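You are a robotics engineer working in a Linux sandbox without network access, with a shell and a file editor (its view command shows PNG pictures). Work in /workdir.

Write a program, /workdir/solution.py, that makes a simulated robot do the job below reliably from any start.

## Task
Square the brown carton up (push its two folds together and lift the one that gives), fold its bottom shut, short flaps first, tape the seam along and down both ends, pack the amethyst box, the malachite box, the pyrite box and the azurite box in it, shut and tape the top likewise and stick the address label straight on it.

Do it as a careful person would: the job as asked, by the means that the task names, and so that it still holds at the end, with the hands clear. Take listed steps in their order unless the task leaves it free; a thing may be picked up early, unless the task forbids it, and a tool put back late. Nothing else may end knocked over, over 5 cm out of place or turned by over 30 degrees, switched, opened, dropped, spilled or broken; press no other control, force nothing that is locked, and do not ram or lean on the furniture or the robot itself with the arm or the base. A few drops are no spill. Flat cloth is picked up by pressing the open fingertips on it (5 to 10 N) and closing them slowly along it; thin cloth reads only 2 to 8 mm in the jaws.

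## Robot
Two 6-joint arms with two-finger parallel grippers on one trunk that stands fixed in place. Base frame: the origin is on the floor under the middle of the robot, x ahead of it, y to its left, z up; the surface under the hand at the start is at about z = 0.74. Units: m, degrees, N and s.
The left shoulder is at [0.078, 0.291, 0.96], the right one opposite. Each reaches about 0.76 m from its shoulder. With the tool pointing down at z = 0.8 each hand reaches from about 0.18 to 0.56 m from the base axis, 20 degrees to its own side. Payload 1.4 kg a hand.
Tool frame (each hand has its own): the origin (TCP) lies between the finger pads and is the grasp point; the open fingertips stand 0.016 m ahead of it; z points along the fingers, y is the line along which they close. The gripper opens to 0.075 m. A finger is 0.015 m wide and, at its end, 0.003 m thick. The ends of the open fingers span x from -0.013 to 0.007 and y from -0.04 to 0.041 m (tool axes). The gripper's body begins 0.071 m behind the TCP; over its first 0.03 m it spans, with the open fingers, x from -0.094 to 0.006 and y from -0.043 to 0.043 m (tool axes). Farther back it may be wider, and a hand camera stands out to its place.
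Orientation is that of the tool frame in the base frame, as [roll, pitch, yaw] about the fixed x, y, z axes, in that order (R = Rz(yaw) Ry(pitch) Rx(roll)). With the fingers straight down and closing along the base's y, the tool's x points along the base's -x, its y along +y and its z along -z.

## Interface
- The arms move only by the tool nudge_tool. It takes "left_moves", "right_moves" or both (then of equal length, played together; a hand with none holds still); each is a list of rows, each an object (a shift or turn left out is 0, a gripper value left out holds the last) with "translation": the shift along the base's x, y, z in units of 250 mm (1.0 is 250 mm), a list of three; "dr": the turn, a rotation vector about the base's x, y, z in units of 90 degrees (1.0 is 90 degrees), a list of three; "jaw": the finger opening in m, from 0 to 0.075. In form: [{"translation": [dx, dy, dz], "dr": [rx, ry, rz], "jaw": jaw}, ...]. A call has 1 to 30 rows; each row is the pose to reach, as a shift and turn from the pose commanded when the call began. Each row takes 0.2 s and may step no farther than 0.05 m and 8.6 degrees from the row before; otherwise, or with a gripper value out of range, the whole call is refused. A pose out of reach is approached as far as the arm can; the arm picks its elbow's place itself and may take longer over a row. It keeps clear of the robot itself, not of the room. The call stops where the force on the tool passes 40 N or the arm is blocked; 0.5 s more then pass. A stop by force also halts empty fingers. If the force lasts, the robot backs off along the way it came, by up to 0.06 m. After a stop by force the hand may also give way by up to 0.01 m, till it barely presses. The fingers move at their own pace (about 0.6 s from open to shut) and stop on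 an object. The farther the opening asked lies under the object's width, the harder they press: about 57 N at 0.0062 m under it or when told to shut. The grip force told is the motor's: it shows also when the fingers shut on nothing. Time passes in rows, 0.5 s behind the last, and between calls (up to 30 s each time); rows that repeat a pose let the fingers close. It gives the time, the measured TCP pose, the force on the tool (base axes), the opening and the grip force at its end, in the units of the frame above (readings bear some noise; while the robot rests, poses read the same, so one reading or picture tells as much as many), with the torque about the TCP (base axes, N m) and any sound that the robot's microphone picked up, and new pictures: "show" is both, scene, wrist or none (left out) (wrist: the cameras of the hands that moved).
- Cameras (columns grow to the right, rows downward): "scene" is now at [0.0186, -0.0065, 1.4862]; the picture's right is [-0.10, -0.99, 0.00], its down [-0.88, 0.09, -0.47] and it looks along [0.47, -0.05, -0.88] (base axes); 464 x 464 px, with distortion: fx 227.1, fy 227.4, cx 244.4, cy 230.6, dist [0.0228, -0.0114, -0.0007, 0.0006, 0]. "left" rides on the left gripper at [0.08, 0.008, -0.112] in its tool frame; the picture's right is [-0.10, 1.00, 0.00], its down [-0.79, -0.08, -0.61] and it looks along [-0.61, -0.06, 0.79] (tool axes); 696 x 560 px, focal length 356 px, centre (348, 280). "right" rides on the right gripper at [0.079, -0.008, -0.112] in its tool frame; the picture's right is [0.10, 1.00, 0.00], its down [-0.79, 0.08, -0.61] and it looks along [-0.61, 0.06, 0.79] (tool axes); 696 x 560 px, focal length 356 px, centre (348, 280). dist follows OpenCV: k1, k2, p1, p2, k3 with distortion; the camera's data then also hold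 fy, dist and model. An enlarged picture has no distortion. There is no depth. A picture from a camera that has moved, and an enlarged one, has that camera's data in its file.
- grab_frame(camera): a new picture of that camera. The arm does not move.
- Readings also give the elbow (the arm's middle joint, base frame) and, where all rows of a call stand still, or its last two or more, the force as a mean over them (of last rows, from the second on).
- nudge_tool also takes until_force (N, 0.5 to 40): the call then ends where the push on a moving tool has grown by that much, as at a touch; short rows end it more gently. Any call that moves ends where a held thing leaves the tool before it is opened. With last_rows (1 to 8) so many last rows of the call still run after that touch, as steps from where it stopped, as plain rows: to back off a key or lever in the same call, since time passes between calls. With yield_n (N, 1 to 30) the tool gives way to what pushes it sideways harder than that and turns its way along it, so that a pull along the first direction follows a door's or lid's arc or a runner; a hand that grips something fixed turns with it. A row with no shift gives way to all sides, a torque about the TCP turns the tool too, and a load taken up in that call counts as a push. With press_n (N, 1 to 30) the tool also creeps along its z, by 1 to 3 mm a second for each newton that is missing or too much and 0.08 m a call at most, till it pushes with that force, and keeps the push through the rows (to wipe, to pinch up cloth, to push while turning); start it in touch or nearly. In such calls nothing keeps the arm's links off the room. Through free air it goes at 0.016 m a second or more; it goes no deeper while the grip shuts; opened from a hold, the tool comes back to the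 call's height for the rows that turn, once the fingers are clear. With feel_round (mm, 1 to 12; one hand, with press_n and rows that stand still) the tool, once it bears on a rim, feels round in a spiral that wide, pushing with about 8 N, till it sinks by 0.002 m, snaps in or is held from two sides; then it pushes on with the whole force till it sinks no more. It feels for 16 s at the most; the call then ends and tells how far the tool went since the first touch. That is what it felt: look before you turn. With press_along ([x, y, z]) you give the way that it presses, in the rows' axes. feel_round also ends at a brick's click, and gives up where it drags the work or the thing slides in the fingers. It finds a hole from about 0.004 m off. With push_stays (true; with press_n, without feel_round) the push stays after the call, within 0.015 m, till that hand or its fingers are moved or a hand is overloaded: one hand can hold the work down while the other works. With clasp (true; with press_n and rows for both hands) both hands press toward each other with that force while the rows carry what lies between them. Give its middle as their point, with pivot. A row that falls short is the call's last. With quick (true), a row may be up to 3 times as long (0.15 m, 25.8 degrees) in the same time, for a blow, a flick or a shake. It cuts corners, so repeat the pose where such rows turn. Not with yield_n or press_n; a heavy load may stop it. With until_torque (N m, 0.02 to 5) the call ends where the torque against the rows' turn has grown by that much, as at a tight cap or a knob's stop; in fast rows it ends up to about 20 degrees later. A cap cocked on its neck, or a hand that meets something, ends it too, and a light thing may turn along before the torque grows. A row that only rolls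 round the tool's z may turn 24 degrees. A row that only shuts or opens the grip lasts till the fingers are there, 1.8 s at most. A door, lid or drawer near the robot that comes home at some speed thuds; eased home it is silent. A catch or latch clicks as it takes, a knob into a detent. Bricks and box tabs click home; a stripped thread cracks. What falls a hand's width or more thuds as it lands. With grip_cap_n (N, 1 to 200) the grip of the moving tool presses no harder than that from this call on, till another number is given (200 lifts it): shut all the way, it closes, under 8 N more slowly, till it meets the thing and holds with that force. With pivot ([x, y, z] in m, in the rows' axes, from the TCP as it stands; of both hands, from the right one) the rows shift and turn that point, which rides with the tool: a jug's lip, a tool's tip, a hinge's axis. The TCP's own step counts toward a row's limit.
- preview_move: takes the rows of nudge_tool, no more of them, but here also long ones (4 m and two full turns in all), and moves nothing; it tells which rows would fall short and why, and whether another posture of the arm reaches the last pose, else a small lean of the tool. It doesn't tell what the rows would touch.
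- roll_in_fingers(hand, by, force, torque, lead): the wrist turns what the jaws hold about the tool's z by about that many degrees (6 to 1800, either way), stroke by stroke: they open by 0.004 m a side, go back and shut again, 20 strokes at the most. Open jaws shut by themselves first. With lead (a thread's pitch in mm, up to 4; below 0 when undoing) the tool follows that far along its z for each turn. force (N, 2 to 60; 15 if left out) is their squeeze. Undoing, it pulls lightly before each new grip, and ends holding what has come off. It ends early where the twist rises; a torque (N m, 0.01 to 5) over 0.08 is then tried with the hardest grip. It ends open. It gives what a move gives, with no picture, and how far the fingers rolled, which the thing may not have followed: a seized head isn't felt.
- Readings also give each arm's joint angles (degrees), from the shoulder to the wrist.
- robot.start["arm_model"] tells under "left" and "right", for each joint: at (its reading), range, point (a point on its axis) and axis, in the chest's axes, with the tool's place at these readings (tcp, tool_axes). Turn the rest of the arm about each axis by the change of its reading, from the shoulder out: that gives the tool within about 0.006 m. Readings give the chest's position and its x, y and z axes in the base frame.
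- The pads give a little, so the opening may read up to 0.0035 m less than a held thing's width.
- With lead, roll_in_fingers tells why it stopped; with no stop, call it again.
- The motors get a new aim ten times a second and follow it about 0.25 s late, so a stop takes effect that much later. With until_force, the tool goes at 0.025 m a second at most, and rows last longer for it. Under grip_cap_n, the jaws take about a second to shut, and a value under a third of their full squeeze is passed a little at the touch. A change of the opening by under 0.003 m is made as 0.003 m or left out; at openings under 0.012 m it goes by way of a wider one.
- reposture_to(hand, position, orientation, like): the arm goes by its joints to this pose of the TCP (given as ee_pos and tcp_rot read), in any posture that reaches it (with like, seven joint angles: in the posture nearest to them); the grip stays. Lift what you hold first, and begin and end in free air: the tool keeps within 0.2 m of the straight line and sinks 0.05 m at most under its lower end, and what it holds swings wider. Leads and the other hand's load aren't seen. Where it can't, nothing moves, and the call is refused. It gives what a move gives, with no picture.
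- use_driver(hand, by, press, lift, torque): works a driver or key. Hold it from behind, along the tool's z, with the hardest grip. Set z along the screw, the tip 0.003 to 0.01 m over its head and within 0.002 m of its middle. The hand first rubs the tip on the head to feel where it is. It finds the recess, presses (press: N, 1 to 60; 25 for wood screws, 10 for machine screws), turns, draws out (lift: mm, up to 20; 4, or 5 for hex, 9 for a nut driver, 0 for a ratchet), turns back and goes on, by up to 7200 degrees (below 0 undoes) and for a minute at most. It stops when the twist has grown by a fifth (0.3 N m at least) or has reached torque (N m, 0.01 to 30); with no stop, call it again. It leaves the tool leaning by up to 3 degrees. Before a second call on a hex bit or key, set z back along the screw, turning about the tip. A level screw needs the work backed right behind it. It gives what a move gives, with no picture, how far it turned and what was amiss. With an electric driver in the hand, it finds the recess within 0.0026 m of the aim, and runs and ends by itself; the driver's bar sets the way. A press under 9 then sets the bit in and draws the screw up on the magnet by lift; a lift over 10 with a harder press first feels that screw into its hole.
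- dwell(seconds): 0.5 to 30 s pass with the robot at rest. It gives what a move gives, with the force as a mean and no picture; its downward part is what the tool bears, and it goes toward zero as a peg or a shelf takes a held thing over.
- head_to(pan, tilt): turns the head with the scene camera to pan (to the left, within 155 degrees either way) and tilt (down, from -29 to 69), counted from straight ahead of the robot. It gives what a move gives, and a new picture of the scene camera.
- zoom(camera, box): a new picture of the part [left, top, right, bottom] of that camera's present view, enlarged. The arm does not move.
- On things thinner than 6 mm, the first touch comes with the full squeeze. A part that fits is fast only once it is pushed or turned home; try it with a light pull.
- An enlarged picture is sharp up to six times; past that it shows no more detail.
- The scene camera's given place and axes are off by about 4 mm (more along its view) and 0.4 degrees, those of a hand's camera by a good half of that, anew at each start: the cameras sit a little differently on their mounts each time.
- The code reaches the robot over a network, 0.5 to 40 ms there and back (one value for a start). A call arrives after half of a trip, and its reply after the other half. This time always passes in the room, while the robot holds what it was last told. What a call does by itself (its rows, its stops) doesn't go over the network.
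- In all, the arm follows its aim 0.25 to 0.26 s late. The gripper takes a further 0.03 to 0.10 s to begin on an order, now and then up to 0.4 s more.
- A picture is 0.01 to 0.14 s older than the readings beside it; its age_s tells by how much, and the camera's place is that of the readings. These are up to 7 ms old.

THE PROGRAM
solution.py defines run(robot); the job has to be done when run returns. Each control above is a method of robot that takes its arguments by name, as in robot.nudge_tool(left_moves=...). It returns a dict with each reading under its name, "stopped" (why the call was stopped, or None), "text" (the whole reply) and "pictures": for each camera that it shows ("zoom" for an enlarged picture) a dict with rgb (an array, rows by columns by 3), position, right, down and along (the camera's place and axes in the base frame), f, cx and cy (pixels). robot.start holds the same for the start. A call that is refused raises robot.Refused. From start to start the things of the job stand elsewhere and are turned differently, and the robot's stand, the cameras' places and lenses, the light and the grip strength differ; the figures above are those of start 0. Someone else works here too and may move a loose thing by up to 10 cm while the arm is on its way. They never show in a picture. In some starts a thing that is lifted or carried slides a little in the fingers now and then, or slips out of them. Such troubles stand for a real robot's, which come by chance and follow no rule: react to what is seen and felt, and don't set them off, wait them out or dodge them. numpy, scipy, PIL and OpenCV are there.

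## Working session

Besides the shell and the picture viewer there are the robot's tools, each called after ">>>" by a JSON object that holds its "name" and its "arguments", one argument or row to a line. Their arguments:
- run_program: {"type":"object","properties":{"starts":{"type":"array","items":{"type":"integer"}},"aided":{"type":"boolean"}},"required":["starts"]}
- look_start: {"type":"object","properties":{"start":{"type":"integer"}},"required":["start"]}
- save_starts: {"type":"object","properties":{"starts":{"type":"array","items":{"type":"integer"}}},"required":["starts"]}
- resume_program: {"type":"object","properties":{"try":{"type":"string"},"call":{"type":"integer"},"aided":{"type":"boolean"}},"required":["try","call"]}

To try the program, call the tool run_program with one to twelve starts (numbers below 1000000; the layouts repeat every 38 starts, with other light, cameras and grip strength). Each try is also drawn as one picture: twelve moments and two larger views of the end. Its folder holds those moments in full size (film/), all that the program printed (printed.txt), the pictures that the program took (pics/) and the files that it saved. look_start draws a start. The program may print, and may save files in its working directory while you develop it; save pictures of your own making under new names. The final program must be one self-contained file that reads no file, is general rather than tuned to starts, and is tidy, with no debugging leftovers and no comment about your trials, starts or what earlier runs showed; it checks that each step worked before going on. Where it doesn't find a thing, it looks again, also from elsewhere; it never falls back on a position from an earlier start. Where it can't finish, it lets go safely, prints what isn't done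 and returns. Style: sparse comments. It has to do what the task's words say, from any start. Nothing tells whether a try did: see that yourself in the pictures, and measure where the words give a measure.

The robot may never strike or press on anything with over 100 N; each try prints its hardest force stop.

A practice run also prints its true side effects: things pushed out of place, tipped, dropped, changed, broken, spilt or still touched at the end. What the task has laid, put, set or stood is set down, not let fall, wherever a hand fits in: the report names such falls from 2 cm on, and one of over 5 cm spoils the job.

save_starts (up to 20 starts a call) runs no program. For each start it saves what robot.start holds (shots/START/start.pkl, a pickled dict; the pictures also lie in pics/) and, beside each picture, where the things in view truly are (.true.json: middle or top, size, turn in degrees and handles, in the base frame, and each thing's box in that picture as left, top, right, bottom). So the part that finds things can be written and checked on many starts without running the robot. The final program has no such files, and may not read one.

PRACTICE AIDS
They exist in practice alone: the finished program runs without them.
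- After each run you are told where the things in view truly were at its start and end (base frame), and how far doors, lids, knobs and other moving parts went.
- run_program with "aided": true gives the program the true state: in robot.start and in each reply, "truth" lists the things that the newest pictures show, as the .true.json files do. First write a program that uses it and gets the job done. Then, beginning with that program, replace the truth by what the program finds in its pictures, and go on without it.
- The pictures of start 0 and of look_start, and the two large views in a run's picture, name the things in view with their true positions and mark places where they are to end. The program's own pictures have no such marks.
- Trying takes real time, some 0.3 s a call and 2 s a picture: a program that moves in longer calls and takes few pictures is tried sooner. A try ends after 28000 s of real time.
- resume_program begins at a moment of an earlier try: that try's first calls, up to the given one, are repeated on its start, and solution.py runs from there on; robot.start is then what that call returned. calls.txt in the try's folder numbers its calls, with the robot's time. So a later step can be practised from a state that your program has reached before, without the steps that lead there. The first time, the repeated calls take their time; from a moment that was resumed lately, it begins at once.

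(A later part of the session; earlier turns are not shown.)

```bash
cd /workdir && cat src/e_job.py && cat src/b_bot.py
```

```text
# --------------------------------------------------------------------- job

BOXES = ('amethyst', 'malachite', 'pyrite', 'azurite')
HEAD = (-10, 58)


class Job:
    """What is known of the things, and the ways to look at them."""

    def __init__(self, robot):
        self.robot, self.bot = robot, Bot(robot)
        self.camera = self.carton = self.label = self.gun = self.gun_home = self.gun_from = self.gun_grip = self.spot = None
        self.boxes, self.packed, self.held_box = {}, [], None
        self.others, self.label_state, self.label_side, self.label_flip = [], 'on its feeder', 0, 1
        self.table_from = 0.0
        self.attempt = self.strips_lost = 0
        self.berth = 0  # mm of extra clearance, after something has stopped the fingers at a box

    def blocks(self, *but):
        things = [self.carton, self.label, self.gun, *self.boxes.values()]
        return [k for thing in things if thing is not None and thing not in but for k in thing.blocks()]

    def travel(self, goal, *but, pace=0.04):
        self.bot.travel(goal, self.blocks(*but), pace)

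    def park(self, *hands):
        self.travel({h: (*links(h, PARK)[4:], None) for h in hands or HANDS})

    def turn_head(self, pan, tilt):
        self.camera = Picture(self.bot.note(self.robot.head_to(pan=pan, tilt=tilt))['pictures']['scene'])

    def shade(self):
        middles, radii = [], []
        for h in HANDS:
            pose = self.bot.read(h)
            shoulder, elbow = links(h, joints(h, *pose)[0])[:2]
            hand = self.bot.balls(h, pose)
            middles += [hand[0], np.linspace(shoulder, elbow, 7), np.linspace(elbow, hand[0][-7], 4)]
            radii += [hand[1] + 0.005, np.full(7, 0.062), np.linspace(0.075, 0.045, 4)]
        return np.vstack(middles), np.concatenate(radii)

    def look(self, P, span):
        """An enlarged picture by the head's camera of so many metres round a point."""
        half = int(np.clip(self.camera.scale(P) * span / 2, 39, 230))
        u, v = (int(np.clip(c, half, 464 - half)) for c in self.camera.pixel(P))
        reply = self.bot.note(self.robot.zoom(camera='scene', box=[u - half, v - half, u + half, v + half]))
        return Picture(reply['pictures']['zoom'], self.shade())

    def look_from(self, hand):
        data = dict(self.bot.note(self.robot.grab_frame(camera=hand))['pictures'][hand])
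        data['position'] = vec(*data['position']) - self.bot.offset[hand]
        fingers = np.vstack([hand_balls(self.bot.width(hand))[7:], *self.bot.load[hand]])
        p, R = self.bot.read(hand)
        return Picture(data, (p - self.bot.offset[hand] + fingers[:, :3] @ R.T, fingers[:, 3]))

    def views(self):
        """Pictures of the table by the head's camera, then with the head turned, then by the hands' of what is hidden from it."""
        yield [self.look((x, y, TABLE), 0.6) for x, y in ((0.46, 0.22), (0.45, -0.15), (0.47, -0.5))]
        pics = []
        for pan in (15, -35):
            self.turn_head(pan, 52)
            pics += [self.look((x, y, TABLE), 0.6) for x, y in ((0.3, 0.35), (0.6, 0.2), (0.6, -0.3), (0.3, -0.3))]
        self.turn_head(*HEAD)
        yield pics
        if self.spot is not None:
            behind = self.carton.centre + vec(0.15, 0.05, 0), self.carton.centre + vec(0.15, -0.1, 0), self.label.centre + vec(0.13, 0.03, 0)
            inside = [stow_pose(self.bot, PACKING_GRIPS[0], self.carton, 1, *OVER_CARTON)] if self.carton.is_open else []
            for goal in inside + [self.vantage(level(P, 0.77)) for P in behind]:
                self.travel(goal)
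                pics = [self.look_from(hand) for hand in goal]
                self.park(*goal)
                yield pics

    def vantage(self, P):
        """The goal from which a hand's camera has the best view of a place."""
        blocks, rated = self.blocks() + [TABLE_TOP], []
        for hand, yaw, lean, side, far in itertools.product(HANDS, range(-120, 121, 20), (-15, 0, 15), (-40, -20, 0, 20, 40), (0.27, 0.33)):
            R = down(yaw, lean, side)
            eye = P - R @ vec(-0.61, 0, 0.79) * far
            pose = self.bot.pose(hand, eye, R, 0.075, vec(0.08, 0, -0.112))
            safe = min(room(hand, pose), 1000 * gap(*self.bot.balls(hand, pose), blocks) - 25, 6)
            rated.append((safe + 100 * min(0.02, gap(np.linspace(P, eye, 12)[1:], 0, blocks)) + 10 * (eye[2] - P[2]) / far, {hand: pose}))
        return max(rated, key=lambda r: r[0])[1]

    def search(self, finders, may_miss=()):
        """Runs each finder on the views till it has its thing."""
        found = {}
        for pics in self.views():
            found.update({name: finder(pics) for name, finder in finders.items() if found.get(name) is None})
            missing = [name for name, thing in found.items() if thing is None and name not in may_miss]
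            if not missing:
                return found
        raise Trouble('not found: ' + ', '.join(missing))

    def find(self, name, finder, last, span):
        """Looks for a thing where it was, then with the arms out of the way, then all over the table."""
        thing = finder([self.look(level(last.centre, 0.77), span)])
        if thing is None:
            self.park()
            thing = finder([self.look(level(last.centre, 0.77), span + 0.2)]) or self.search({name: finder})[name]
        return thing

    def see_carton(self, *others, **state):
        """Finds the carton as it should be, or else as one of the other guesses; gives the picture."""
        def rated(pic, guess, wide):
            carton, score = fit_carton(pic, guess, wide)
            return carton, score * (top_agrees(pic, carton) if others else 1)
        guess = replace(self.carton, **state)
        pic = self.look(level(guess.centre, 0.85), 0.42)
        carton, score = rated(pic, guess, False)
        if score < (0.5 if others else 0.4):
            wide = self.look(level(guess.centre, 0.85), 0.56)
            other, better = max((rated(wide, each, True) for each in (guess, *others)), key=lambda t: t[1])
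            if better > score + 0.03 * (other.stance == carton.stance and not carton.differs(other, 0.01, 5)):
                pic, carton, score = wide, other, better
        if score < 0.33:
            raise Trouble('the carton is not as expected')
        self.carton, self.others = carton, []
        return pic

    def expect(self, carton, *others):
        self.carton, self.others = carton, [self.carton, *others]

    def recognise(self):
        """Finds the carton after a step that may have gone otherwise."""
        if self.carton.flaps[NEAR] > 0 and self.carton.stance != 'lying':
            self.others += [replace(self.carton, flaps=flaps) for flaps in (AJAR, SHUT) if flaps != self.carton.flaps]
        self.see_carton(*self.others)

    def boxes_stay(self):
        """Whether the boxes on the table still lie where they did, as far as they can be seen."""
        if not self.boxes:
            return True
        pic = self.look(level(np.mean([box.centre for box in self.boxes.values()], axis=0), 0.77), 0.6)
        return all(shows_box(pic, name, box, self.carton.blocks() + self.label.blocks()) for name, box in self.boxes.items())

    def look_round(self):
        """With the arms out of the way, finds all that lies on the table, and which boxes are in the open carton."""
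        self.park()
        is_open = self.carton is not None and self.carton.is_open
        pic = self.see_carton() if is_open else None
        may_miss = self.packed + [name for name in BOXES if is_open and lies_inside(pic, self.carton, name)]
        finders = {name: functools.partial(find_box, name=name) for name in BOXES if is_open or name not in self.packed}
        found = self.search({**finders, 'tape gun': find_gun, **({'label': find_label} if self.label_state == 'on its feeder' else {})}, may_miss)
        self.boxes = {name: found[name] for name in finders
                      if found[name] is not None and not (is_open and distance(found[name].centre, self.carton) < 0)}
        self.packed = [name for name in BOXES if name not in self.boxes]
        self.gun, self.label = found['tape gun'], found.get('label', self.label)
        if self.carton is None:
            self.carton = self.search({'carton': find_flat})['carton']
        if self.carton.stance == 'flat':
            self.carton = self.find('carton', functools.partial(find_flat, last=self.carton), self.carton, 0.6)

    def hover(self, goal, height):
        """Brings the hands over a goal that depends on the carton, and looks till both agree."""
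        for _ in range(3):
            before = self.carton
            self.travel({h: raised(pose, height) for h, pose in goal().items()})
            self.bot.settle(*goal())
            pic = self.see_carton()
            if not before.differs(self.carton, 0.02, 10):
                return pic
        raise Trouble('the carton does not stay put')


def survey(job):
    job.bot.travel({h: (*links(h, PARK)[4:], None) for h in HANDS}, [block((0.55, 0, TABLE), (0.7, 1.4, 0.2), 0)])
    job.turn_head(*HEAD)
    job.look_round()
    job.gun_home = job.gun
    nearest = min(thing.centre[0] for thing in (job.carton, *job.boxes.values()))
    job.table_from = find_table_edge(job.look((0.28, 0.03, TABLE), 0.65), min(nearest - 0.01, 0.38))
    job.spot = work_spot(job)


def calibrate(job):
    """Shows the fingertips to the head's camera, which tells how its view lies to each arm's readings."""
    bot, offsets = job.bot, {h: [] for h in HANDS}
    for x, y in ((0.0, 0.05), (0.03, 0.09), (-0.02, 0.07), (0.04, 0.04)):
        job.travel({h: bot.pose(h, job.spot + vec(x, y * s - 0.03, 0.815), down(0, 0, -35 * s), 0) for h, s in SIDE.items()})
        bot.settle(*HANDS)
        pic = job.look((bot.point('left') + bot.point('right')) / 2, 0.3)
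        for h in HANDS:
            seen = find_tip(pic, bot.point(h) - UP * SAG, bot.read(h)[1][:, 2])
            if seen is not None:
                offsets[h].append(level(bot.point(h) - seen))
        if all(len(found) >= 3 for found in offsets.values()):
            break
    if not all(offsets.values()):
        raise Trouble('the fingertips are not to be seen')
    bot.offset = {h: bot.offset[h] + np.median(found, axis=0) for h, found in offsets.items()}


def distance(P, thing):
    return gap(level(P, TABLE + 0.006)[None], 0, [(c, half + UP, R) for c, half, R in thing.blocks()])


def work_spot(job):
    """Where the carton can stand and turn, within reach of both arms and with few boxes in the way."""
    def cost(P):
        return (sum(distance(P, box) < 0.15 for box in job.boxes.values()) + 5 * abs(P[0] - 0.37) + 2 * abs(P[1] + 0.07)
                + 100 * max(0, apart(P, (0.06, 0.3)) - 0.52) + 300 * max(0, job.table_from + 0.085 - P[0])
                + 300 * max(0, 0.16 - distance(P, job.label)) + 100 * max(0, 0.15 - distance(P, job.gun)))
    return min((vec(x, y, 0) for x in np.arange(0.34, 0.475, 0.01) for y in np.arange(-0.17, 0.005, 0.01)), key=cost)


# ------------------------------------------------------------------ motion

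HANDS = ('left', 'right')
TIP = vec(-0.003, 0, 0.014)
PARK = vec(-60, -15, 125, 62, 90, -30)
TABLE_TOP = block((0.6, 0, TABLE - 0.05), (1.0, 2.0, 0.1), 0)


class Trouble(Exception):
    pass


def blend(a, b, t):
    return a[0] + (b[0] - a[0]) * t, from_rotvec(rotvec(b[1] @ a[1].T) * t) @ a[1]


def raised(pose, height):
    return (pose[0] + UP * height, *pose[1:])


def joint_path(hand, a, b, count):
    qa, qb = joints(hand, a[0], a[1])[0], joints(hand, b[0], b[1])[0]
    return [links(hand, qa + (qb - qa) * (i + 1) / count)[4:] for i in range(count)]


class Bot:
    """Absolute moves on top of nudge_tool.

    A pose is (position, axes, opening or None) as the arm reads it; a goal is a pose for each hand that moves.
    Places are given as the head's camera sees them; offset leads from those to each arm's readings.
    """

    def __init__(self, robot):
        self.robot = robot
        self.now = dict(robot.start)
        self.aim = {h: self.read(h) for h in HANDS}
        self.offset = {h: np.zeros(3) for h in HANDS}
        self.load = {h: () for h in HANDS}
        self.astray = set()

    def note(self, reply):
        self.now.update(reply)
        return reply

    def read(self, hand):
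        R = Rotation.from_euler('xyz', self.now[hand + '_tcp_rot'], degrees=True).as_matrix()
        return vec(*self.now[hand + '_ee_pos']), R

    def width(self, hand):
        return self.now[hand + '_width']

    def point(self, hand, at=TIP):
        p, R = self.read(hand)
        return p + R @ at - self.offset[hand]

    def pose(self, hand, P, R, jaw=None, at=TIP, force=None, torque=None):
        """The aim that puts the tool's point `at` on P, pushing with this force."""
        p = P + self.offset[hand] - R @ at
        return (p, R, jaw) if force is None else (*loaded(hand, p, R, force, torque), jaw)

    def shifted(self, hand, by, jaw=None):
        return self.aim[hand][0] + by, self.aim[hand][1], jaw

    def balls(self, hand, pose):
        opening = pose[2] if len(pose) > 2 and pose[2] is not None else self.width(hand)
        return arm_balls(hand, pose[0] - self.offset[hand], pose[1], opening, self.load[hand])

    def sweep(self, *goals):
        """The balls of the arms at all these goals."""
        balls = [self.balls(h, pose) for goal in goals for h, pose in goal.items()]
        return np.vstack([middles for middles, _ in balls]), np.concatenate([radii for _, radii in balls])

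    def play(self, paths, slack=1.0, **options):
        """Runs equally long lists of poses, one row for each; a few rows may fall a little short."""
        moves = {}
        for h, path in paths.items():
            p0, R0 = self.aim[h]
            moves[h + '_moves'] = [
                {'translation': ((p - p0) / 0.25).tolist(), 'dr': (rotvec(R @ R0.T) / (np.pi / 2)).tolist(),
                 **({} if jaw is None else {'jaw': float(jaw)})} for p, R, jaw in path[:30]]
        try:
            reply = self.note(self.robot.nudge_tool(**moves, **options))
        except self.robot.Refused as refusal:
            raise Trouble(f'a move was refused: {refusal}')
        why = reply['stopped'] or next((text for key, text in reply.items() if 'out of reach' in key), '')
        done = int(re.search(r'row (\d+)|$', why)[1] or 1) if why else 30
        self.aim.update({h: path[:done][-1][:2] for h, path in paths.items()})
        if reply['stopped']:
            goal, self.aim = {h: (*self.aim[h], None) for h in HANDS}, {h: self.read(h) for h in HANDS}
            lost = [h for h in HANDS if self.load[h] and h + ' hand' in why and 'left the tool' in why]
            self.load.update(dict.fromkeys(lost, ()))
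            # Card that springs from the fingers ends a call as a dropped load does.
            if lost or 'left the tool' not in why:
                raise Trouble(f'a move ended early: {why}')
            self.go({**goal, **{h: path[:done][-1] for h, path in paths.items()}})
        elif why:
            short = re.search(r'short by ([\d.]+) m and ([\d.]+)', why)
            slack -= max(float(short[1]) / 0.014, float(short[2]) / 9, 0.15) if short else 2
            hands = {h for h in paths if any(key.startswith(h + ' hand out of reach') for key in reply)}
            self.astray |= hands
            if slack < 0:
                self.aim.update({h: self.read(h) for h in hands})
                raise Trouble(f'a move fell short: {why}')
        if done < len(next(iter(paths.values()))):
            self.play({h: path[done:] for h, path in paths.items()}, slack, **options)

    def go(self, *goals, step=0.025, turn=6.0, hold=0, **options):
        """Straight lines through the goals."""
        paths = {h: [] for goal in goals for h in goal}
        last = {h: (*self.aim[h], None) for h in paths}
        for goal in goals:
            goal = {**last, **goal}
            n = max(max(np.linalg.norm(g[0] - last[h][0]) / step, angle_of(g[1] @ last[h][1].T) / turn) for h, g in goal.items())
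            n = max(1, int(np.ceil(n - 1e-6)))
            for h, g in goal.items():
                paths[h] += [(*blend(last[h], g, (i + 1) / n), g[2]) for i in range(n)]
            last = goal
        self.play({h: path + path[-1:] * hold for h, path in paths.items()}, **options)

    def grip(self, hand, opening, rows=4, **options):
        self.play({hand: [(*self.aim[hand], opening)] * rows}, **options)
        return self.width(hand)

    def wait(self, seconds):
        self.note(self.robot.dwell(seconds=seconds))

    def lag(self, hand):
        return self.read(hand)[0] - self.aim[hand][0]

    def settle(self, *hands):
        """Takes up what the hands rest off their aims, unless it is more than free air or a row that fell short explains."""
        goal = {h: (*self.aim[h], None) for h in hands
                if np.linalg.norm(self.lag(h) + UP * 0.007) < (0.045 if h in self.astray else 0.02)
                and (np.linalg.norm(self.lag(h)) > 0.0025 or angle_of(self.read(h)[1] @ self.aim[h][1].T) > 1.5)}
        self.astray -= set(hands)
        for h in goal:
            self.aim[h] = self.read(h)
        if goal:
            self.go(goal)

    def route(self, hand, goal, blocks):
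        """Waypoints to a pose that keep the arm clear of the blocks."""
        start = (*self.aim[hand], None)
        wide = max(self.width(hand), goal[2] or 0)

        def clear(pose):
            return min(gap(*self.balls(hand, (pose[0], pose[1], wide)), blocks), 0.021 + room(hand, pose) / 1000)

        def lifted(pose, height):
            shoulder = vec(0.06, 0.3 * SIDE[hand], pose[0][2])
            for inward in (0, 0.03, 0.06, 0.1):
                higher = (pose[0] + UP * height + unit(shoulder - pose[0]) * inward, pose[1], None)
                if room(hand, higher) > 3:
                    return [higher]
            return []

        need, best = min(0.025, clear(start), clear(goal)) - 0.003, None
        for a, b in ((0, 0), (0.05, 0), (0, 0.05), (0.05, 0.05), (0.1, 0.05), (0.05, 0.1), (0.1, 0.1), (0.16, 0.16), (0.22, 0.22)):
            way = (lifted(start, a) if a else []) + (lifted(goal, b) if b else []) + [goal]
            least = min(clear(p) for u, v in zip([start] + way, way) for p in joint_path(hand, u, v, 10))
            if least >= need:
                return way
            if best is None or least > best[0]:
                best = least, way
        return best[1]

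    def travel(self, goal, blocks, pace=0.04):
        """Goes to a goal by the joints, which never leaves the arms' reach."""
        paths = {}
        for h, pose in goal.items():
            last, paths[h] = self.aim[h], []
            for way in self.route(h, pose, blocks + [TABLE_TOP]):
                for count in range(1, 100):
                    leg = joint_path(h, last, way, count)
                    if all(np.linalg.norm(u[0] - v[0]) < pace and angle_of(u[1] @ v[1].T) < pace * 205
                           for u, v in zip([last] + leg, leg)):
                        break
                paths[h] += [(*p, way[2]) for p in leg]
                last = way
        count = max(map(len, paths.values()))
        self.play({h: path + path[-1:] * (count - len(path)) for h, path in paths.items()})
```

```bash
cd /workdir && awk '$1+0>1225 && $1+0<1345' runs/124_start290/moves.txt | cut -c1-220 | head -90; head -3 runs/124_start290/moves.txt; tail -60 runs/124_start290/log.txt | cut -c1-200
```

```text
1233 carry_gun<put_gun<tape_end r[354 -517 785] e[-8 -1 -13] w22 R[332 123 -37] G[367 -472 802]y44t3 C[363 -95 790] y-85 t90 W? B?/90/?/90 T?/104/91/91 
1233 carry_gun<put_gun<tape_end r[354 -517 785] e[-8 -1 -13] w22 R[332 123 -37] G[367 -472 802]y44t3 C[363 -95 790] y-85 t90 W? B?/90/?/90 T?/104/91/91 
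1235 put_gun<tape_end r[350 -518 754] e[-0 2 -1] w22 R[333 121 -72] G[364 -474 771]y43t2 C[363 -95 790] y-85 t90 W? B?/90/90/90 T?/104/?/91 
1237 grip<put_gun<tape_end r[350 -518 754] e[-1 1 -1] w60  G[365 -475 769]y43t0 C[363 -95 790] y-85 t90 W? B?/90/90/90 T?/104/?/91 
1238 put_gun<tape_end r[350 -517 808] e[-1 3 -6] w60  G[365 -475 769]y43t0 C[363 -95 790] y-85 t90 W? B?/90/?/90 T?/104/91/91 
1244 travel<travel<end_is_taped<tap r[380 -204 879] e[1 2 -5] w75   C[363 -95 790] y-85 t90 W? B?/90/90/90 T105/104/91/91 
1245 settle<end_is_taped<tape_end r[381 -205 885] e[2 1 1] w75   C[363 -95 790] y-85 t90 W? B?/90/90/90 T105/104/91/91 
1249 travel<travel<park<end_is_tape l[148 501 932] e[1 -3 1] w38 r[152 -489 932] e[1 -2 1] w75   C[363 -95 790] y-85 t90 W? B?/90/?/? T?/104/?/91 
1250 travel<travel<park<take_label< l[148 501 932] e[1 -3 1] w38 r[152 -489 932] e[1 -2 1] w75   C[363 -95 790] y-85 t90 W? B?/90/?/? T?/104/?/91 
1255 travel<travel<hover<take_by_en l[364 45 825] e[4 0 4] w0 r[383 -230 824] e[-1 -1 3] w0   C[363 -95 790] y-85 t90 W90 B90/90/?/? T105/104/91/91 
1255 settle<hover<take_by_ends<slid l[357 42 820] e[-2 -2 -1] w0 r[383 -228 820] e[-0 0 -1] w0   C[363 -95 790] y-85 t90 W90 B90/90/?/? T105/104/91/91 
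1256 take_by_ends<slide<straighten< l[358 37 791] e[-2 -3 0] w0 r[386 -225 792] e[3 -2 1] w0   C[363 -94 790] y-85 t90 W90 B90/90/?/90 T105/104/91/91 
1257 settle<take_by_ends<slide<stra l[359 40 790] e[-1 -0 -1] w0 r[382 -222 789] e[-1 1 -2] w0   C[363 -94 790] y-85 t90 W90 B90/90/?/90 T105/104/91/91 
1259 take_by_ends<slide<straighten< l[360 20 790] e[-6 14 -11] w0 r[379 -204 787] e[1 -11 -8] w0   C[363 -94 790] y-85 t90 W90 B90/90/90/? T105/104/91/91 
1262 slide<straighten<take_label<st l[366 -89 792] e[-6 22 -14] w0 r[437 -298 789] e[5 -7 -5] w0   C[397 -195 790] y-72 t90 W90 B90/90/90/90 T105/104/?/91 
1264 let_go<slide<straighten<take_l l[353 -70 785] e[-3 -0 -6] w0 r[448 -323 789] e[-2 4 -1] w0   C[397 -195 790] y-72 t90 W90 B90/90/90/90 T105/104/?/? 
1264 let_go<slide<straighten<take_l l[352 -61 816] e[-1 -0 -5] w0 r[450 -332 814] e[-3 5 -7] w0   C[397 -195 790] y-72 t90 W90 B90/90/?/? T105/104/91/91 
1270 travel<travel<park<take_label< l[146 505 929] e[-1 1 -2] w0 r[151 -484 928] e[1 3 -3] w0   C[397 -195 790] y-72 t90 W? B?/90/?/90 T105/104/91/91 
1275 travel<travel<take_label<stick l[433 49 844] e[-1 2 -2] w30   C[397 -195 790] y-72 t90 W90 B90/?/90/90 T105/?/91/91 
1276 take_label<stick_label l[439 48 830] e[-0 -1 -2] w30   C[397 -195 790] y-72 t90 W90 B90/?/90/90 T105/?/91/91 
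1277 take_label<stick_label l[434 53 833] e[-1 2 -8] w30   C[397 -195 790] y-72 t90 W90 B90/?/90/90 T105/?/91/91 
1278 settle<take_label<stick_label l[434 50 843] e[-0 -1 1] w30   C[397 -195 790] y-72 t90 W90 B90/?/90/90 T105/?/91/91 
1280 take_label<stick_label l[466 57 830] e[-2 -2 8] w30   C[397 -195 790] y-72 t90 W90 B90/?/90/90 T105/?/91/91 
1281 settle<take_label<stick_label l[469 59 822] e[1 0 -1] w30   C[397 -195 838] y-72 t90 W90 B90/?/90/90 T105/?/91/91 
1284 grip<take_label<stick_label l[474 60 840] e[5 0 16] w1   C[397 -195 838] y-72 t90 W90 B90/?/90/90 T105/?/91/91 
1285 grip<take_label<stick_label l[474 60 840] e[5 0 16] w1   C[397 -195 838] y-72 t90 W90 B90/?/90/90 T105/?/91/91 
1290 take_label<stick_label l[364 22 923] e[0 0 -7] w0   C[397 -195 790] y-72 t90 W90 B90/?/90/90 T105/?/91/91 
1295 travel<travel<lay_label<stick_ l[419 -165 924] e[3 1 -8] w0   C[368 -227 790] y-58 t90 W90 B90/?/90/? T104/103/91/91 
1296 settle<lay_label<stick_label l[417 -165 934] e[1 1 2] w0   C[368 -227 790] y-58 t90 W90 B90/?/90/? T104/103/91/91 
1297 travel<travel<lay_label<stick_ l[375 -199 936] e[-3 -2 8] w0   C[356 -234 790] y-51 t90 W90 B90/?/90/? T104/103/91/91 
1298 settle<lay_label<stick_label l[379 -196 926] e[0 -0 -2] w0   C[356 -234 790] y-51 t90 W90 B90/?/90/? T104/103/91/91 
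1301 lay_label<stick_label l[381 -205 909] e[12 -24 58] w1   C[356 -234 790] y-51 t90 W90 B90/?/90/? T104/103/91/91 
1302 press_label<lay_label<stick_la r[150 -483 976] e[-0 4 -4] w0   C[356 -234 790] y-51 t90 W90 B90/?/90/? T104/103/91/91 
1304 travel<travel<press_label<lay_ r[405 -243 876] e[-4 1 0] w0   C[356 -234 790] y-51 t90 W90 B?/?/90/90 T104/103/91/91 
1306 press_label<lay_label<stick_la r[406 -243 842] e[-0 7 12] w0   C[356 -234 790] y-51 t90 W90 B?/?/90/90 T104/103/91/91 
1307 lay_label<stick_label l[378 -199 896] e[10 -19 44] w11   C[356 -234 790] y-51 t90 W90 B?/?/90/90 T104/103/91/91 
1310 lay_label<stick_label l[352 -154 871] e[4 -8 17] w10 r[406 -244 842] e[0 6 12] w0   C[356 -234 790] y-51 t90 W90 B90/?/90/? T104/103/91/91 
1310 lay_label<stick_label l[352 -154 871] e[4 -8 17] w10   C[356 -234 790] y-51 t90 W90 B90/?/90/? T104/103/91/91 
1312 lay_label<stick_label l[325 -107 895] e[-1 4 -7] w10   C[356 -233 790] y-51 t90 W90 B?/?/90/90 T104/103/91/91 
1318 travel<travel<park<stick_label l[147 508 926] e[0 4 -5] w10   C[356 -233 790] y-51 t90 W? B90/?/90/90 T104/103/91/91 
1319 press_label<stick_label r[406 -249 877] e[1 1 -2] w0   C[356 -233 790] y-51 t90 W90 B?/?/90/90 T104/103/91/91 
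1319 travel<travel<press_label<stic r[393 -216 874] e[3 -1 -2] w0   C[356 -233 790] y-51 t90 W90 B?/?/90/90 T104/103/91/91 
1321 press_label<stick_label r[391 -217 843] e[4 4 13] w0   C[356 -233 790] y-51 t90 W90 B?/?/90/90 T104/103/91/91 
1322 press_label<stick_label r[387 -219 879] e[-0 2 -1] w0   C[356 -233 790] y-51 t90 W90 B?/?/90/90 T104/103/91/91 
1323 travel<travel<press_label<stic r[371 -182 874] e[1 -1 -2] w0   C[356 -233 790] y-51 t90 W90 B90/?/90/90 T104/103/91/91 
1324 press_label<stick_label r[370 -182 843] e[5 5 12] w0   C[356 -233 790] y-51 t90 W90 B90/?/90/90 T104/102/91/91 
1325 stick_label r[364 -186 896] e[-1 1 -4] w0   C[356 -233 790] y-51 t90 W90 B90/?/90/90 T104/102/91/91 
1328 travel<travel<park<stick_label l[147 508 926] e[0 4 -5] w10 r[152 -489 929] e[1 -2 -2] w0   C[356 -233 790] y-51 t90 W90 B?/?/?/90 T104/102/91/91 
1329 draw_back<try_to<let_go_safely l[145 510 925] e[-2 2 -6] w10   C[356 -233 790] y-51 t90 W90 B?/?/?/90 T104/102/91/91 
1331 grip<draw_back<try_to<let_go_s l[145 510 925] e[-2 2 -6] w30   C[356 -233 790] y-51 t90 W90 B?/?/?/90 T104/102/91/91 
1332 draw_back<try_to<let_go_safely r[151 -489 931] e[-0 -0 -3] w0   C[356 -233 790] y-51 t90 W90 B?/?/?/90 T104/102/91/91 
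1332 travel<travel<park<try_to<let_ l[146 507 925] e[-1 3 -6] w30 r[152 -488 930] e[1 -1 -1] w0   C[356 -233 790] y-51 t90 W90 B?/?/?/90 T104/102/91/91 
1333 settle<try_to<let_go_safely<re l[147 505 931] e[0 1 -0] w30   C[356 -233 790] y-51 t90 W90 B?/?/?/90 T104/102/91/91 
1337 travel<travel<park<look_round< l[147 505 930] e[0 1 -0] w30 r[152 -488 930] e[1 -1 -1] w0   C[356 -233 790] y-51 t90 W90 B?/?/?/90 T104/102/91/91 
1338 travel<travel<park<stick_label l[147 505 930] e[0 1 -0] w30   C[356 -233 790] y-51 t90 W90 B?/?/?/90 T104/102/91/91 
1339 press_label<stick_label r[151 -487 977] e[1 -0 -4] w0   C[356 -233 790] y-51 t90 W90 B?/?/?/90 T104/102/91/91 
1342 travel<travel<press_label<stic r[375 -222 874] e[-1 -2 -2] w0   C[356 -233 790] y-51 t90 W90 B?/?/90/90 T104/102/91/91 
1343 press_label<stick_label r[377 -221 842] e[3 4 12] w0   C[356 -233 790] y-51 t90 W90 B?/?/90/90 T104/102/91/91 
1344 press_label<stick_label r[373 -225 877] e[-1 0 -3] w0   C[356 -233 790] y-51 t90 W90 B?/?/90/90 T104/102/91/91 
3 travel<survey l[145 484 932] e[1 -2 1] w75 r[144 -485 932] e[0 0 1] w75   C[415 -196 746] y-84 t0 W? B?/?/0/0 T?/?/?/? 
5 travel<travel<park<look_round< l[145 484 932] e[1 -2 1] w75 r[144 -485 933] e[0 0 2] w75   C[415 -196 746] y-84 t0 W? B?/?/0/0 T?/?/?/? 
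12 travel<travel<calibrate l[371 -80 819] e[1 -0 4] w0 r[370 -179 814] e[-0 1 -1] w0   C[415 -196 746] y-84 t0 W2 B0/?/0/0 T0/?/0/0 
  1173 see rated<press_flaps<stroke<t up[368 -91] y5 s0 sc0.63 err[1 -3] C[363 -94 790] y-85 t90 W90 B90/?/90/? T103/104/91/91
   touch [46 47 37 32 25 18 10 3 -1 -1]
   roller [-4 9 0] [4 2 -16]
  1249 see rated<end_is_taped<tape_en up[368 -92] y5 s0 sc0.51 err[1 -3] C[363 -95 790] y-85 t90 W? B?/90/?/? T?/104/?/91
   seam [0.31 0.28 0.31 0.37 0.43 0.48 0.52 0.61 0.64 0.65 0.65 0.65 0.66 0.67]
   wall 0.0 0.004 ....############################################
== 16 stick_label t=1249.0
   plan [400 -200 0] 20 -1
  1255 see rated<hover<take_by_ends<s up[368 -92] y5 s0 sc0.55 err[1 -3] C[363 -95 790] y-85 t90 W90 B90/90/?/? T105/104/91/91
  1264 see rated<slide<straighten<tak up[404 -193] y18 s0 sc0.50 err[2 -4] C[397 -195 790] y-72 t90 W90 B90/90/?/? T105/104/91/91
   label 0.66 [-17 -0 15] 1
  1296 see rated<lay_label<stick_labe up[373 -225] y32 s0 sc0.46 err[1 -4] C[368 -227 790] y-58 t90 W90 B90/?/90/? T104/103/91/91
   twist 0.0
  1328 see rated<stick_label up[361 -232] y40 s0 sc0.43 err[1 -4] C[356 -233 790] y-51 t90 W90 B?/?/?/90 T104/102/91/91
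   stuck ('[18 70 27]', -100)
  TROUBLE: the label is not straight on the carton
  1333 see rated<recognise<recover up[361 -232] y39 s0 sc0.42 err[1 -4] C[356 -233 790] y-51 t90 W90 B?/?/?/90 T104/102/91/91
  1333 see rated<recognise<recover up[361 -232] y40 s0 sc0.45 err[1 -5] C[356 -233 790] y-51 t90 W90 B?/?/?/90 T104/102/91/91
  1333 see rated<recognise<recover up[361 -231] y40 s0 sc0.36 err[1 -4] C[356 -233 790] y-51 t90 W90 B?/?/?/90 T104/102/91/91
  1351 see rated<stick_label up[361 -232] y40 s0 sc0.42 err[1 -4] C[356 -233 790] y-51 t90 W90 B?/?/?/90 T104/102/91/91
   stuck ('[18 70 27]', -100)
  TROUBLE: the label is not straight on the carton
  1355 see rated<recognise<recover up[361 -231] y40 s0 sc0.42 err[1 -4] C[356 -233 790] y-51 t90 W90 B?/?/?/90 T104/102/91/91
  1355 see rated<recognise<recover up[361 -232] y40 s0 sc0.44 err[1 -4] C[356 -233 790] y-51 t90 W90 B?/?/?/90 T104/102/91/91
  1355 see rated<recognise<recover up[361 -232] y40 s0 sc0.36 err[1 -4] C[356 -233 790] y-51 t90 W90 B?/?/?/90 T104/102/91/91
  1372 see rated<stick_label up[361 -232] y39 s0 sc0.43 err[1 -4] C[356 -233 790] y-51 t90 W90 B?/?/?/90 T104/102/91/91
   stuck ('[18 70 27]', -99)
  TROUBLE: the label is not straight on the carton
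  1377 see rated<recognise<recover up[360 -230] y40 s0 sc0.43 err[-0 -3] C[356 -233 790] y-51 t90 W90 B?/?/?/90 T104/102/91/91
  1377 see rated<recognise<recover up[361 -232] y40 s0 sc0.45 err[1 -4] C[356 -233 790] y-51 t90 W90 B?/?/?/90 T104/102/91/91
  1377 see rated<recognise<recover up[361 -231] y39 s0 sc0.37 err[1 -4] C[356 -233 790] y-51 t90 W90 B?/?/?/90 T104/102/91/91
  1395 see rated<stick_label up[360 -230] y40 s0 sc0.42 err[-0 -3] C[356 -233 790] y-51 t90 W90 B?/?/?/90 T104/102/91/91
   stuck ('[19 68 27]', -100)
  TROUBLE: the label is not straight on the carton
  1398 see rated<recognise<recover up[360 -230] y39 s0 sc0.43 err[-0 -3] C[356 -233 790] y-51 t90 W90 B?/?/?/90 T104/102/91/91
  1398 see rated<recognise<recover up[361 -231] y40 s0 sc0.45 err[1 -4] C[356 -233 790] y-51 t90 W90 B?/?/?/90 T104/102/91/91
  1398 see rated<recognise<recover up[361 -231] y39 s0 sc0.36 err[1 -3] C[356 -233 790] y-51 t90 W90 B?/?/?/90 T104/102/91/91
  1416 see rated<stick_label up[360 -230] y39 s0 sc0.43 err[0 -3] C[356 -233 790] y-51 t90 W90 B?/?/?/90 T104/102/91/91
   stuck ('[19 68 27]', -99)
  TROUBLE: the label is not straight on the carton
  1419 see rated<recognise<recover up[360 -230] y39 s0 sc0.42 err[-0 -3] C[356 -233 790] y-51 t90 W90 B?/?/?/90 T104/102/91/91
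  1419 see rated<recognise<recover up[361 -232] y39 s0 sc0.44 err[1 -5] C[356 -233 790] y-51 t90 W90 B?/?/?/90 T104/102/91/91
  1419 see rated<recognise<recover up[361 -231] y40 s0 sc0.37 err[1 -4] C[356 -233 790] y-51 t90 W90 B?/?/?/90 T104/102/91/91
  1437 see rated<stick_label up[361 -231] y39 s0 sc0.42 err[1 -4] C[356 -233 790] y-51 t90 W90 B?/?/?/90 T104/102/91/91
   stuck ('[18 69 27]', -99)
  TROUBLE: the label is not straight on the carton
  1439 see rated<recognise<recover up[361 -231] y39 s0 sc0.42 err[1 -4] C[356 -233 790] y-51 t90 W90 B?/?/?/90 T104/102/91/91
  1439 see rated<recognise<recover up[361 -232] y39 s0 sc0.45 err[1 -5] C[356 -233 790] y-51 t90 W90 B?/?/?/90 T104/102/91/91
  1439 see rated<recognise<recover up[361 -231] y40 s0 sc0.36 err[1 -4] C[356 -233 790] y-51 t90 W90 B?/?/?/90 T104/102/91/91
  1457 see rated<stick_label up[361 -231] y39 s0 sc0.43 err[1 -4] C[356 -233 790] y-51 t90 W90 B?/?/?/90 T104/102/91/91
   stuck ('[18 70 27]', -99)
  TROUBLE: the label is not straight on the carton
  1459 see rated<recognise<recover up[360 -230] y40 s0 sc0.42 err[0 -3] C[356 -233 790] y-51 t90 W90 B?/?/?/90 T104/102/91/91
  1459 see rated<recognise<recover up[361 -231] y40 s0 sc0.45 err[1 -4] C[356 -233 790] y-51 t90 W90 B?/?/?/90 T104/102/91/91
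  1459 see rated<recognise<recover up[361 -231] y40 s0 sc0.36 err[1 -4] C[356 -233 790] y-51 t90 W90 B?/?/?/90 T104/102/91/91
  1477 see rated<stick_label up[361 -231] y39 s0 sc0.42 err[1 -4] C[356 -233 790] y-51 t90 W90 B?/?/?/90 T104/102/91/91
   stuck ('[18 69 27]', -99)
  TROUBLE: the label is not straight on the carton
FAILED Trouble('gave up')
C[356 -233 790] y-51 t90 W90 B?/?/?/90 T104/102/91/91
```

```bash
cd /workdir && ls runs/124_start290/ runs/124_start290/film; ls runs/124_start290/looks | tail -50 | head -24; grep -h "   plan" runs/1[12]*/log.txt | awk '{print $NF}' | sort | uniq -c;  grep "   plan.* -1$" runs/1[12]*/log.txt | head -30
```

```text
runs/124_start290/:
calls.txt
ck_00.pkl
ck_01.pkl
ck_02.pkl
ck_03.pkl
ck_04.pkl
ck_05.pkl
ck_06.pkl
ck_07.pkl
ck_08.pkl
ck_09.pkl
ck_10.pkl
ck_11.pkl
ck_12.pkl
ck_13.pkl
ck_14.pkl
ck_15.pkl
ck_16.pkl
film
film.png
log.txt
looks
moves.txt
pics
printed.txt
solution.py

runs/124_start290/film:
00_0s.png
01_49s.png
02_108s.png
03_151s.png
04_218s.png
05_354s.png
06_496s.png
07_757s.png
08_889s.png
09_1048s.png
10_1297s.png
11_1480s.png
01332.9_139.pkl
01332.9_140.pkl
01337.3_141.pkl
01337.3_142.pkl
01337.3_143.pkl
01350.7_144.pkl
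01350.7_145.pkl
01354.6_146.pkl
01354.6_147.pkl
01358.8_148.pkl
01358.8_149.pkl
01358.8_150.pkl
01372.0_151.pkl
01372.0_152.pkl
01376.6_153.pkl
01376.6_154.pkl
01381.2_155.pkl
01381.2_156.pkl
01381.2_157.pkl
01394.7_158.pkl
01394.7_159.pkl
01398.5_160.pkl
01398.5_161.pkl
01402.8_162.pkl
     17 -1
     19 1
runs/119_start157/log.txt:   plan [340 -135 0] 20 -1
runs/119_start161/log.txt:   plan [320 -220 0] 30 -1
runs/119_start164/log.txt:   plan [370 -160 0] 20 -1
runs/119_start168/log.txt:   plan [370 -150 0] 20 -1
runs/120_start175/log.txt:   plan [370 -70 0] 30 -1
runs/120_start175/log.txt:   plan [371 -69 0] 27 -1
runs/120_start182/log.txt:   plan [350 -110 0] 30 -1
runs/120_start197/log.txt:   plan [350 -130 0] 30 -1
runs/120_start203/log.txt:   plan [310 -165 0] 20 -1
runs/120_start206/log.txt:   plan [370 -140 0] 20 -1
runs/121_start175/log.txt:   plan [370 -70 0] 30 -1
runs/124_start284/log.txt:   plan [340 -95 0] 30 -1
runs/124_start286/log.txt:   plan [370 -115 0] 30 -1
runs/124_start290/log.txt:   plan [400 -200 0] 20 -1
runs/124_start292/log.txt:   plan [370 -70 0] 30 -1
runs/124_start295/log.txt:   plan [310 -210 0] 30 -1
runs/124_start297/log.txt:   plan [370 -95 0] 30 -1
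```

```bash
cd /workdir && cat src/a_kin.py src/a_shape.py; cat tools/ckjob.py
```

```text
"""Erects a carton, tapes its bottom, packs four boxes, tapes its top and labels it."""
import functools
import itertools
import re
from dataclasses import dataclass, replace

import cv2
import numpy as np
from scipy.ndimage import gaussian_filter1d
from scipy.optimize import minimize
from scipy.spatial.transform import Rotation

TABLE = 0.74
UP = np.array([0.0, 0.0, 1.0])
EX = np.array([1.0, 0.0, 0.0])
EY = np.array([0.0, 1.0, 0.0])


# ---------------------------------------------------------------- geometry

def vec(*a):
    return np.array(a, float)


def unit(v):
    v = np.asarray(v, float)
    return v / np.linalg.norm(v)


def cos(deg):
    return np.cos(np.radians(deg))


def sin(deg):
    return np.sin(np.radians(deg))


def rot(axis, deg):
    x, y, z = axis
    K = np.array([[0, -z, y], [z, 0, -x], [-y, x, 0]])
    return np.eye(3) + sin(deg) * K + (1 - cos(deg)) * K @ K


def rotvec(R):
    return Rotation.from_matrix(R).as_rotvec()


def from_rotvec(v):
    return Rotation.from_rotvec(v).as_matrix()


def angle_of(R):
    return np.degrees(np.linalg.norm(rotvec(R)))


def wrap(deg, period=360.0):
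    return (deg + period / 2) % period - period / 2


def heading(deg):
    return vec(cos(deg), sin(deg), 0)


def level(p, z=0.0):
    return vec(p[0], p[1], z)


def apart(p, q):
    return np.hypot(p[0] - q[0], p[1] - q[1])


def yaw_of(v):
    return np.degrees(np.arctan2(v[1], v[0]))


def frame(z, y):
    """Tool axes with the fingers along z, closing as nearly as can be along y."""
    z = unit(z)
    y = unit(y - z * (z @ y))
    return np.column_stack([np.cross(y, z), y, z])


def down(yaw=0.0, lean=0.0, side=0.0):
    """Fingers down, turned by yaw; lean swings the tips ahead, side swings them to the left."""
    return rot(UP, yaw) @ rot(EX, side) @ rot(EY, -lean) @ np.diag([-1.0, 1.0, -1.0])


# -------------------------------------------------------------- kinematics

UPPER, FORE, FORE_BEND, WRIST, TOOL_Z, TOOL_X = 0.264, 0.2522, 13.76, 0.0741, 0.1662, 0.044
LIMITS = np.array([[-148, 173], [-88, 118], [2, 175], [-88, 88], [2, 178], [-118, 118]], float)
SIDE = {'left': 1.0, 'right': -1.0}


def links(hand, q):
    """Shoulder, elbow, wrist, wrist centre, TCP and tool axes at six joint angles."""
    s = SIDE[hand]
    A = rot(UP, -s * q[0])
    shoulder = vec(0.06, 0.3 * s, 0.96) + A @ vec(0.02, 0, 0)
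    elbow = shoulder + A @ rot(EY, q[1]) @ UP * UPPER
    wrist = elbow + A @ rot(EY, q[1] + q[2] - FORE_BEND) @ UP * FORE
    B = A @ rot(EY, q[1] + q[2] + q[3])
    centre = wrist + B @ UP * WRIST
    R = B @ rot(EX, -s * (q[4] - 90)) @ rot(UP, -s * q[5])
    return shoulder, elbow, wrist, centre, centre + R @ vec(TOOL_X, 0, TOOL_Z), R


def joints(hand, p, R):
    """Joint angles for a tool pose and how many degrees they keep from their ends (below 0: out of reach)."""
    s = SIDE[hand]
    w = p - R @ vec(TOOL_X, 0, TOOL_Z) - vec(0.06, 0.3 * s, 0.96)
    az = np.arctan2(w[1], w[0])
    c, n = np.cos(az), np.sin(az)
    M = np.array([[c, n, 0], [-n, c, 0], [0, 0, 1]]) @ R
    pitch = np.arctan2(M[0, 2], M[2, 2])
    if pitch < -np.pi / 2:
        pitch += 2 * np.pi
    swing = np.arcsin(np.clip(M[1, 2], -1, 1))
    roll = np.arctan2(M[1, 0], M[1, 1])
    r = np.hypot(w[0], w[1]) - 0.02 - WRIST * np.sin(pitch)
    h = w[2] - WRIST * np.cos(pitch)
    d = np.hypot(r, h)
    bend = np.arccos(np.clip((d * d - UPPER ** 2 - FORE ** 2) / (2 * UPPER * FORE), -1, 1))
    q1 = np.degrees(np.arctan2(r, h) - np.arctan2(FORE * np.sin(bend), UPPER + FORE * np.cos(bend)))
    q2 = np.degrees(bend) + FORE_BEND
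    q = vec(-s * np.degrees(az), q1, q2, np.degrees(pitch) - q1 - q2, 90 + s * np.degrees(swing), -s * np.degrees(roll))
    return q, min((q - LIMITS[:, 0]).min(), (LIMITS[:, 1] - q).min(), (UPPER + FORE - 0.004 - d) * 1000)


def jacobian(hand, q):
    """Shift and turn of the tool for each radian of each joint."""
    p, R = links(hand, q)[4:]
    cols = []
    for k in range(6):
        p1, R1 = links(hand, q + 0.01 * np.eye(6)[k])[4:]
        cols.append(np.r_[p1 - p, rotvec(R1 @ R.T)] / np.radians(0.01))
    return np.array(cols).T


STIFFNESS = vec(80, 80, 80, 10, 10, 10)


def loaded(hand, p, R, force, torque=None):
    """The aim at which the soft joints hold the pose while the tool gives this force (at the fingertips if no torque)."""
    q = joints(hand, p, R)[0]
    if torque is None:
        torque = np.cross(R @ vec(0, 0, 0.012), force)
    return links(hand, q + np.degrees(jacobian(hand, q).T @ np.r_[force, torque] / STIFFNESS))[4:]


# --------------------------------------------------------------- clearance

@functools.lru_cache(maxsize=64)
def hand_balls(opening):
    """Balls (x, y, z, radius) in tool axes that fill the gripper and its camera."""
    balls = [(0.08, 0, -0.112, 0.022), (0.045, 0, -0.122, 0.01), (0.01, 0, -0.135, 0.01),
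             (-0.044, 0, -0.105, 0.032), (-0.044, 0, -0.14, 0.032), (-0.044, 0, -0.17, 0.034),
             (-0.08, 0, -0.092, 0.016)]
    for s in (-1, 1):
        y = opening / 2
        balls += [(-0.003, s * (y + 0.002), 0.01, 0.006), (-0.006, s * (y + 0.004), -0.006, 0.009),
                  (-0.006, s * (y + 0.009), -0.028, 0.011), (-0.024, s * (y + 0.009), -0.032, 0.011),
                  (-0.008, s * (y + 0.022), -0.053, 0.014), (-0.034, s * (y + 0.02), -0.056, 0.015),
                  (-0.06, s * (y + 0.02), -0.064, 0.014), (-0.083, s * (y + 0.024), -0.064, 0.013),
                  (-0.022, s * (y + 0.003), -0.003, 0.008), (-0.04, s * (y + 0.006), -0.022, 0.011),
                  (-0.06, s * (y + 0.008), -0.04, 0.012), (-0.082, s * (y + 0.01), -0.058, 0.013),
                  (-0.008, s * 0.034, -0.08, 0.013), (-0.044, s * 0.034, -0.08, 0.013), (-0.08, s * 0.034, -0.08, 0.013)]
    return np.array(balls)


def arm_balls(hand, p, R, opening, load=()):
    """Middles and radii of balls that fill the hand with its load, the wrist and the forearm."""
    _, elbow, wrist, centre = links(hand, joints(hand, p, R)[0])[:4]
    across = unit(np.cross(UP, centre - vec(0.06, 0.3 * SIDE[hand], 0)))
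    front = np.cross(unit(centre - wrist), across)
    balls = np.vstack([hand_balls(opening), *load])
    more = [centre + front * 0.055, wrist + front * 0.04] + [wrist + (elbow - wrist) * t for t in np.linspace(0, 1, 7)]
    return np.vstack([p + balls[:, :3] @ R.T, more]), np.r_[balls[:, 3], [0.043] * len(more)]


def room(hand, pose):
    """How far a pose keeps from the joints' ends (degrees) and from the robot's platform and shoulder (mm)."""
    p, R, opening = (*pose, None)[:3]
    q, spare = joints(hand, p, R)
    if spare < -10 or min(p[0], p[0] - 0.2 * R[0, 2]) > 0.3:
        return spare
    pitch, out = q[1:4].sum(), heading(-SIDE[hand] * q[0])
    wrist = p - R @ vec(TOOL_X, 0, TOOL_Z) + 0.055 * (UP * sin(pitch) - out * cos(pitch))
    balls = hand_balls(0.04 if opening is None else opening)
    (x, y, z), radii = np.vstack([p + balls[:, :3] @ R.T, wrist]).T, np.append(balls[:, 3], 0.043)
    platform = np.maximum(x - 0.168, z - 0.854) - radii
    shoulder = np.maximum(np.hypot(x - 0.06, y - 0.3 * SIDE[hand]) - 0.063, z - 0.985) - radii
    return min(spare, 1000 * platform.min(), 1000 * shoulder.min())


def least_room(*goals):
    return min(room(hand, pose) for goal in goals for hand, pose in goal.items())


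def block(centre, size, yaw):
    return np.asarray(centre, float), np.asarray(size, float) / 2, rot(UP, yaw)


def gap(middles, radii, blocks):
    """Least distance of the balls from the blocks; below 0 where they overlap."""
    least = np.inf
    for centre, half, R in blocks:
        d = np.abs((middles - centre) @ R) - half
        d = np.linalg.norm(np.maximum(d, 0), axis=1) + np.minimum(d.max(axis=1), 0)
        least = min(least, (d - radii).min())
    return least
import sys; sys.argv=sys.argv[:1]
exec(open('/workdir/tools/show.py').read())
exec(open('/workdir/tools/jobs.py').read())
def thaw2(o):
    if isinstance(o, tuple) and len(o) and isinstance(o[0], str) and o[0] == 'THING': return globals()[o[1]](**{k: v for k, v in o[2].items() if k != 'front'})
    if isinstance(o, tuple) and len(o) and isinstance(o[0], str) and o[0] == 'PIC': return Picture(o[1])
    if isinstance(o, dict): return {k: thaw2(v) for k, v in o.items()}
    return o
def ckjob(fn):
    ck=pickle.load(open('/workdir/runs/'+fn,'rb'))
    job=Job(FakeRobot(pickle.load(open('/workdir/shots/0/start.pkl','rb')))); job.__dict__.update(thaw2(ck['job'])); job.bot.__dict__.update(ck['bot']); return job
```

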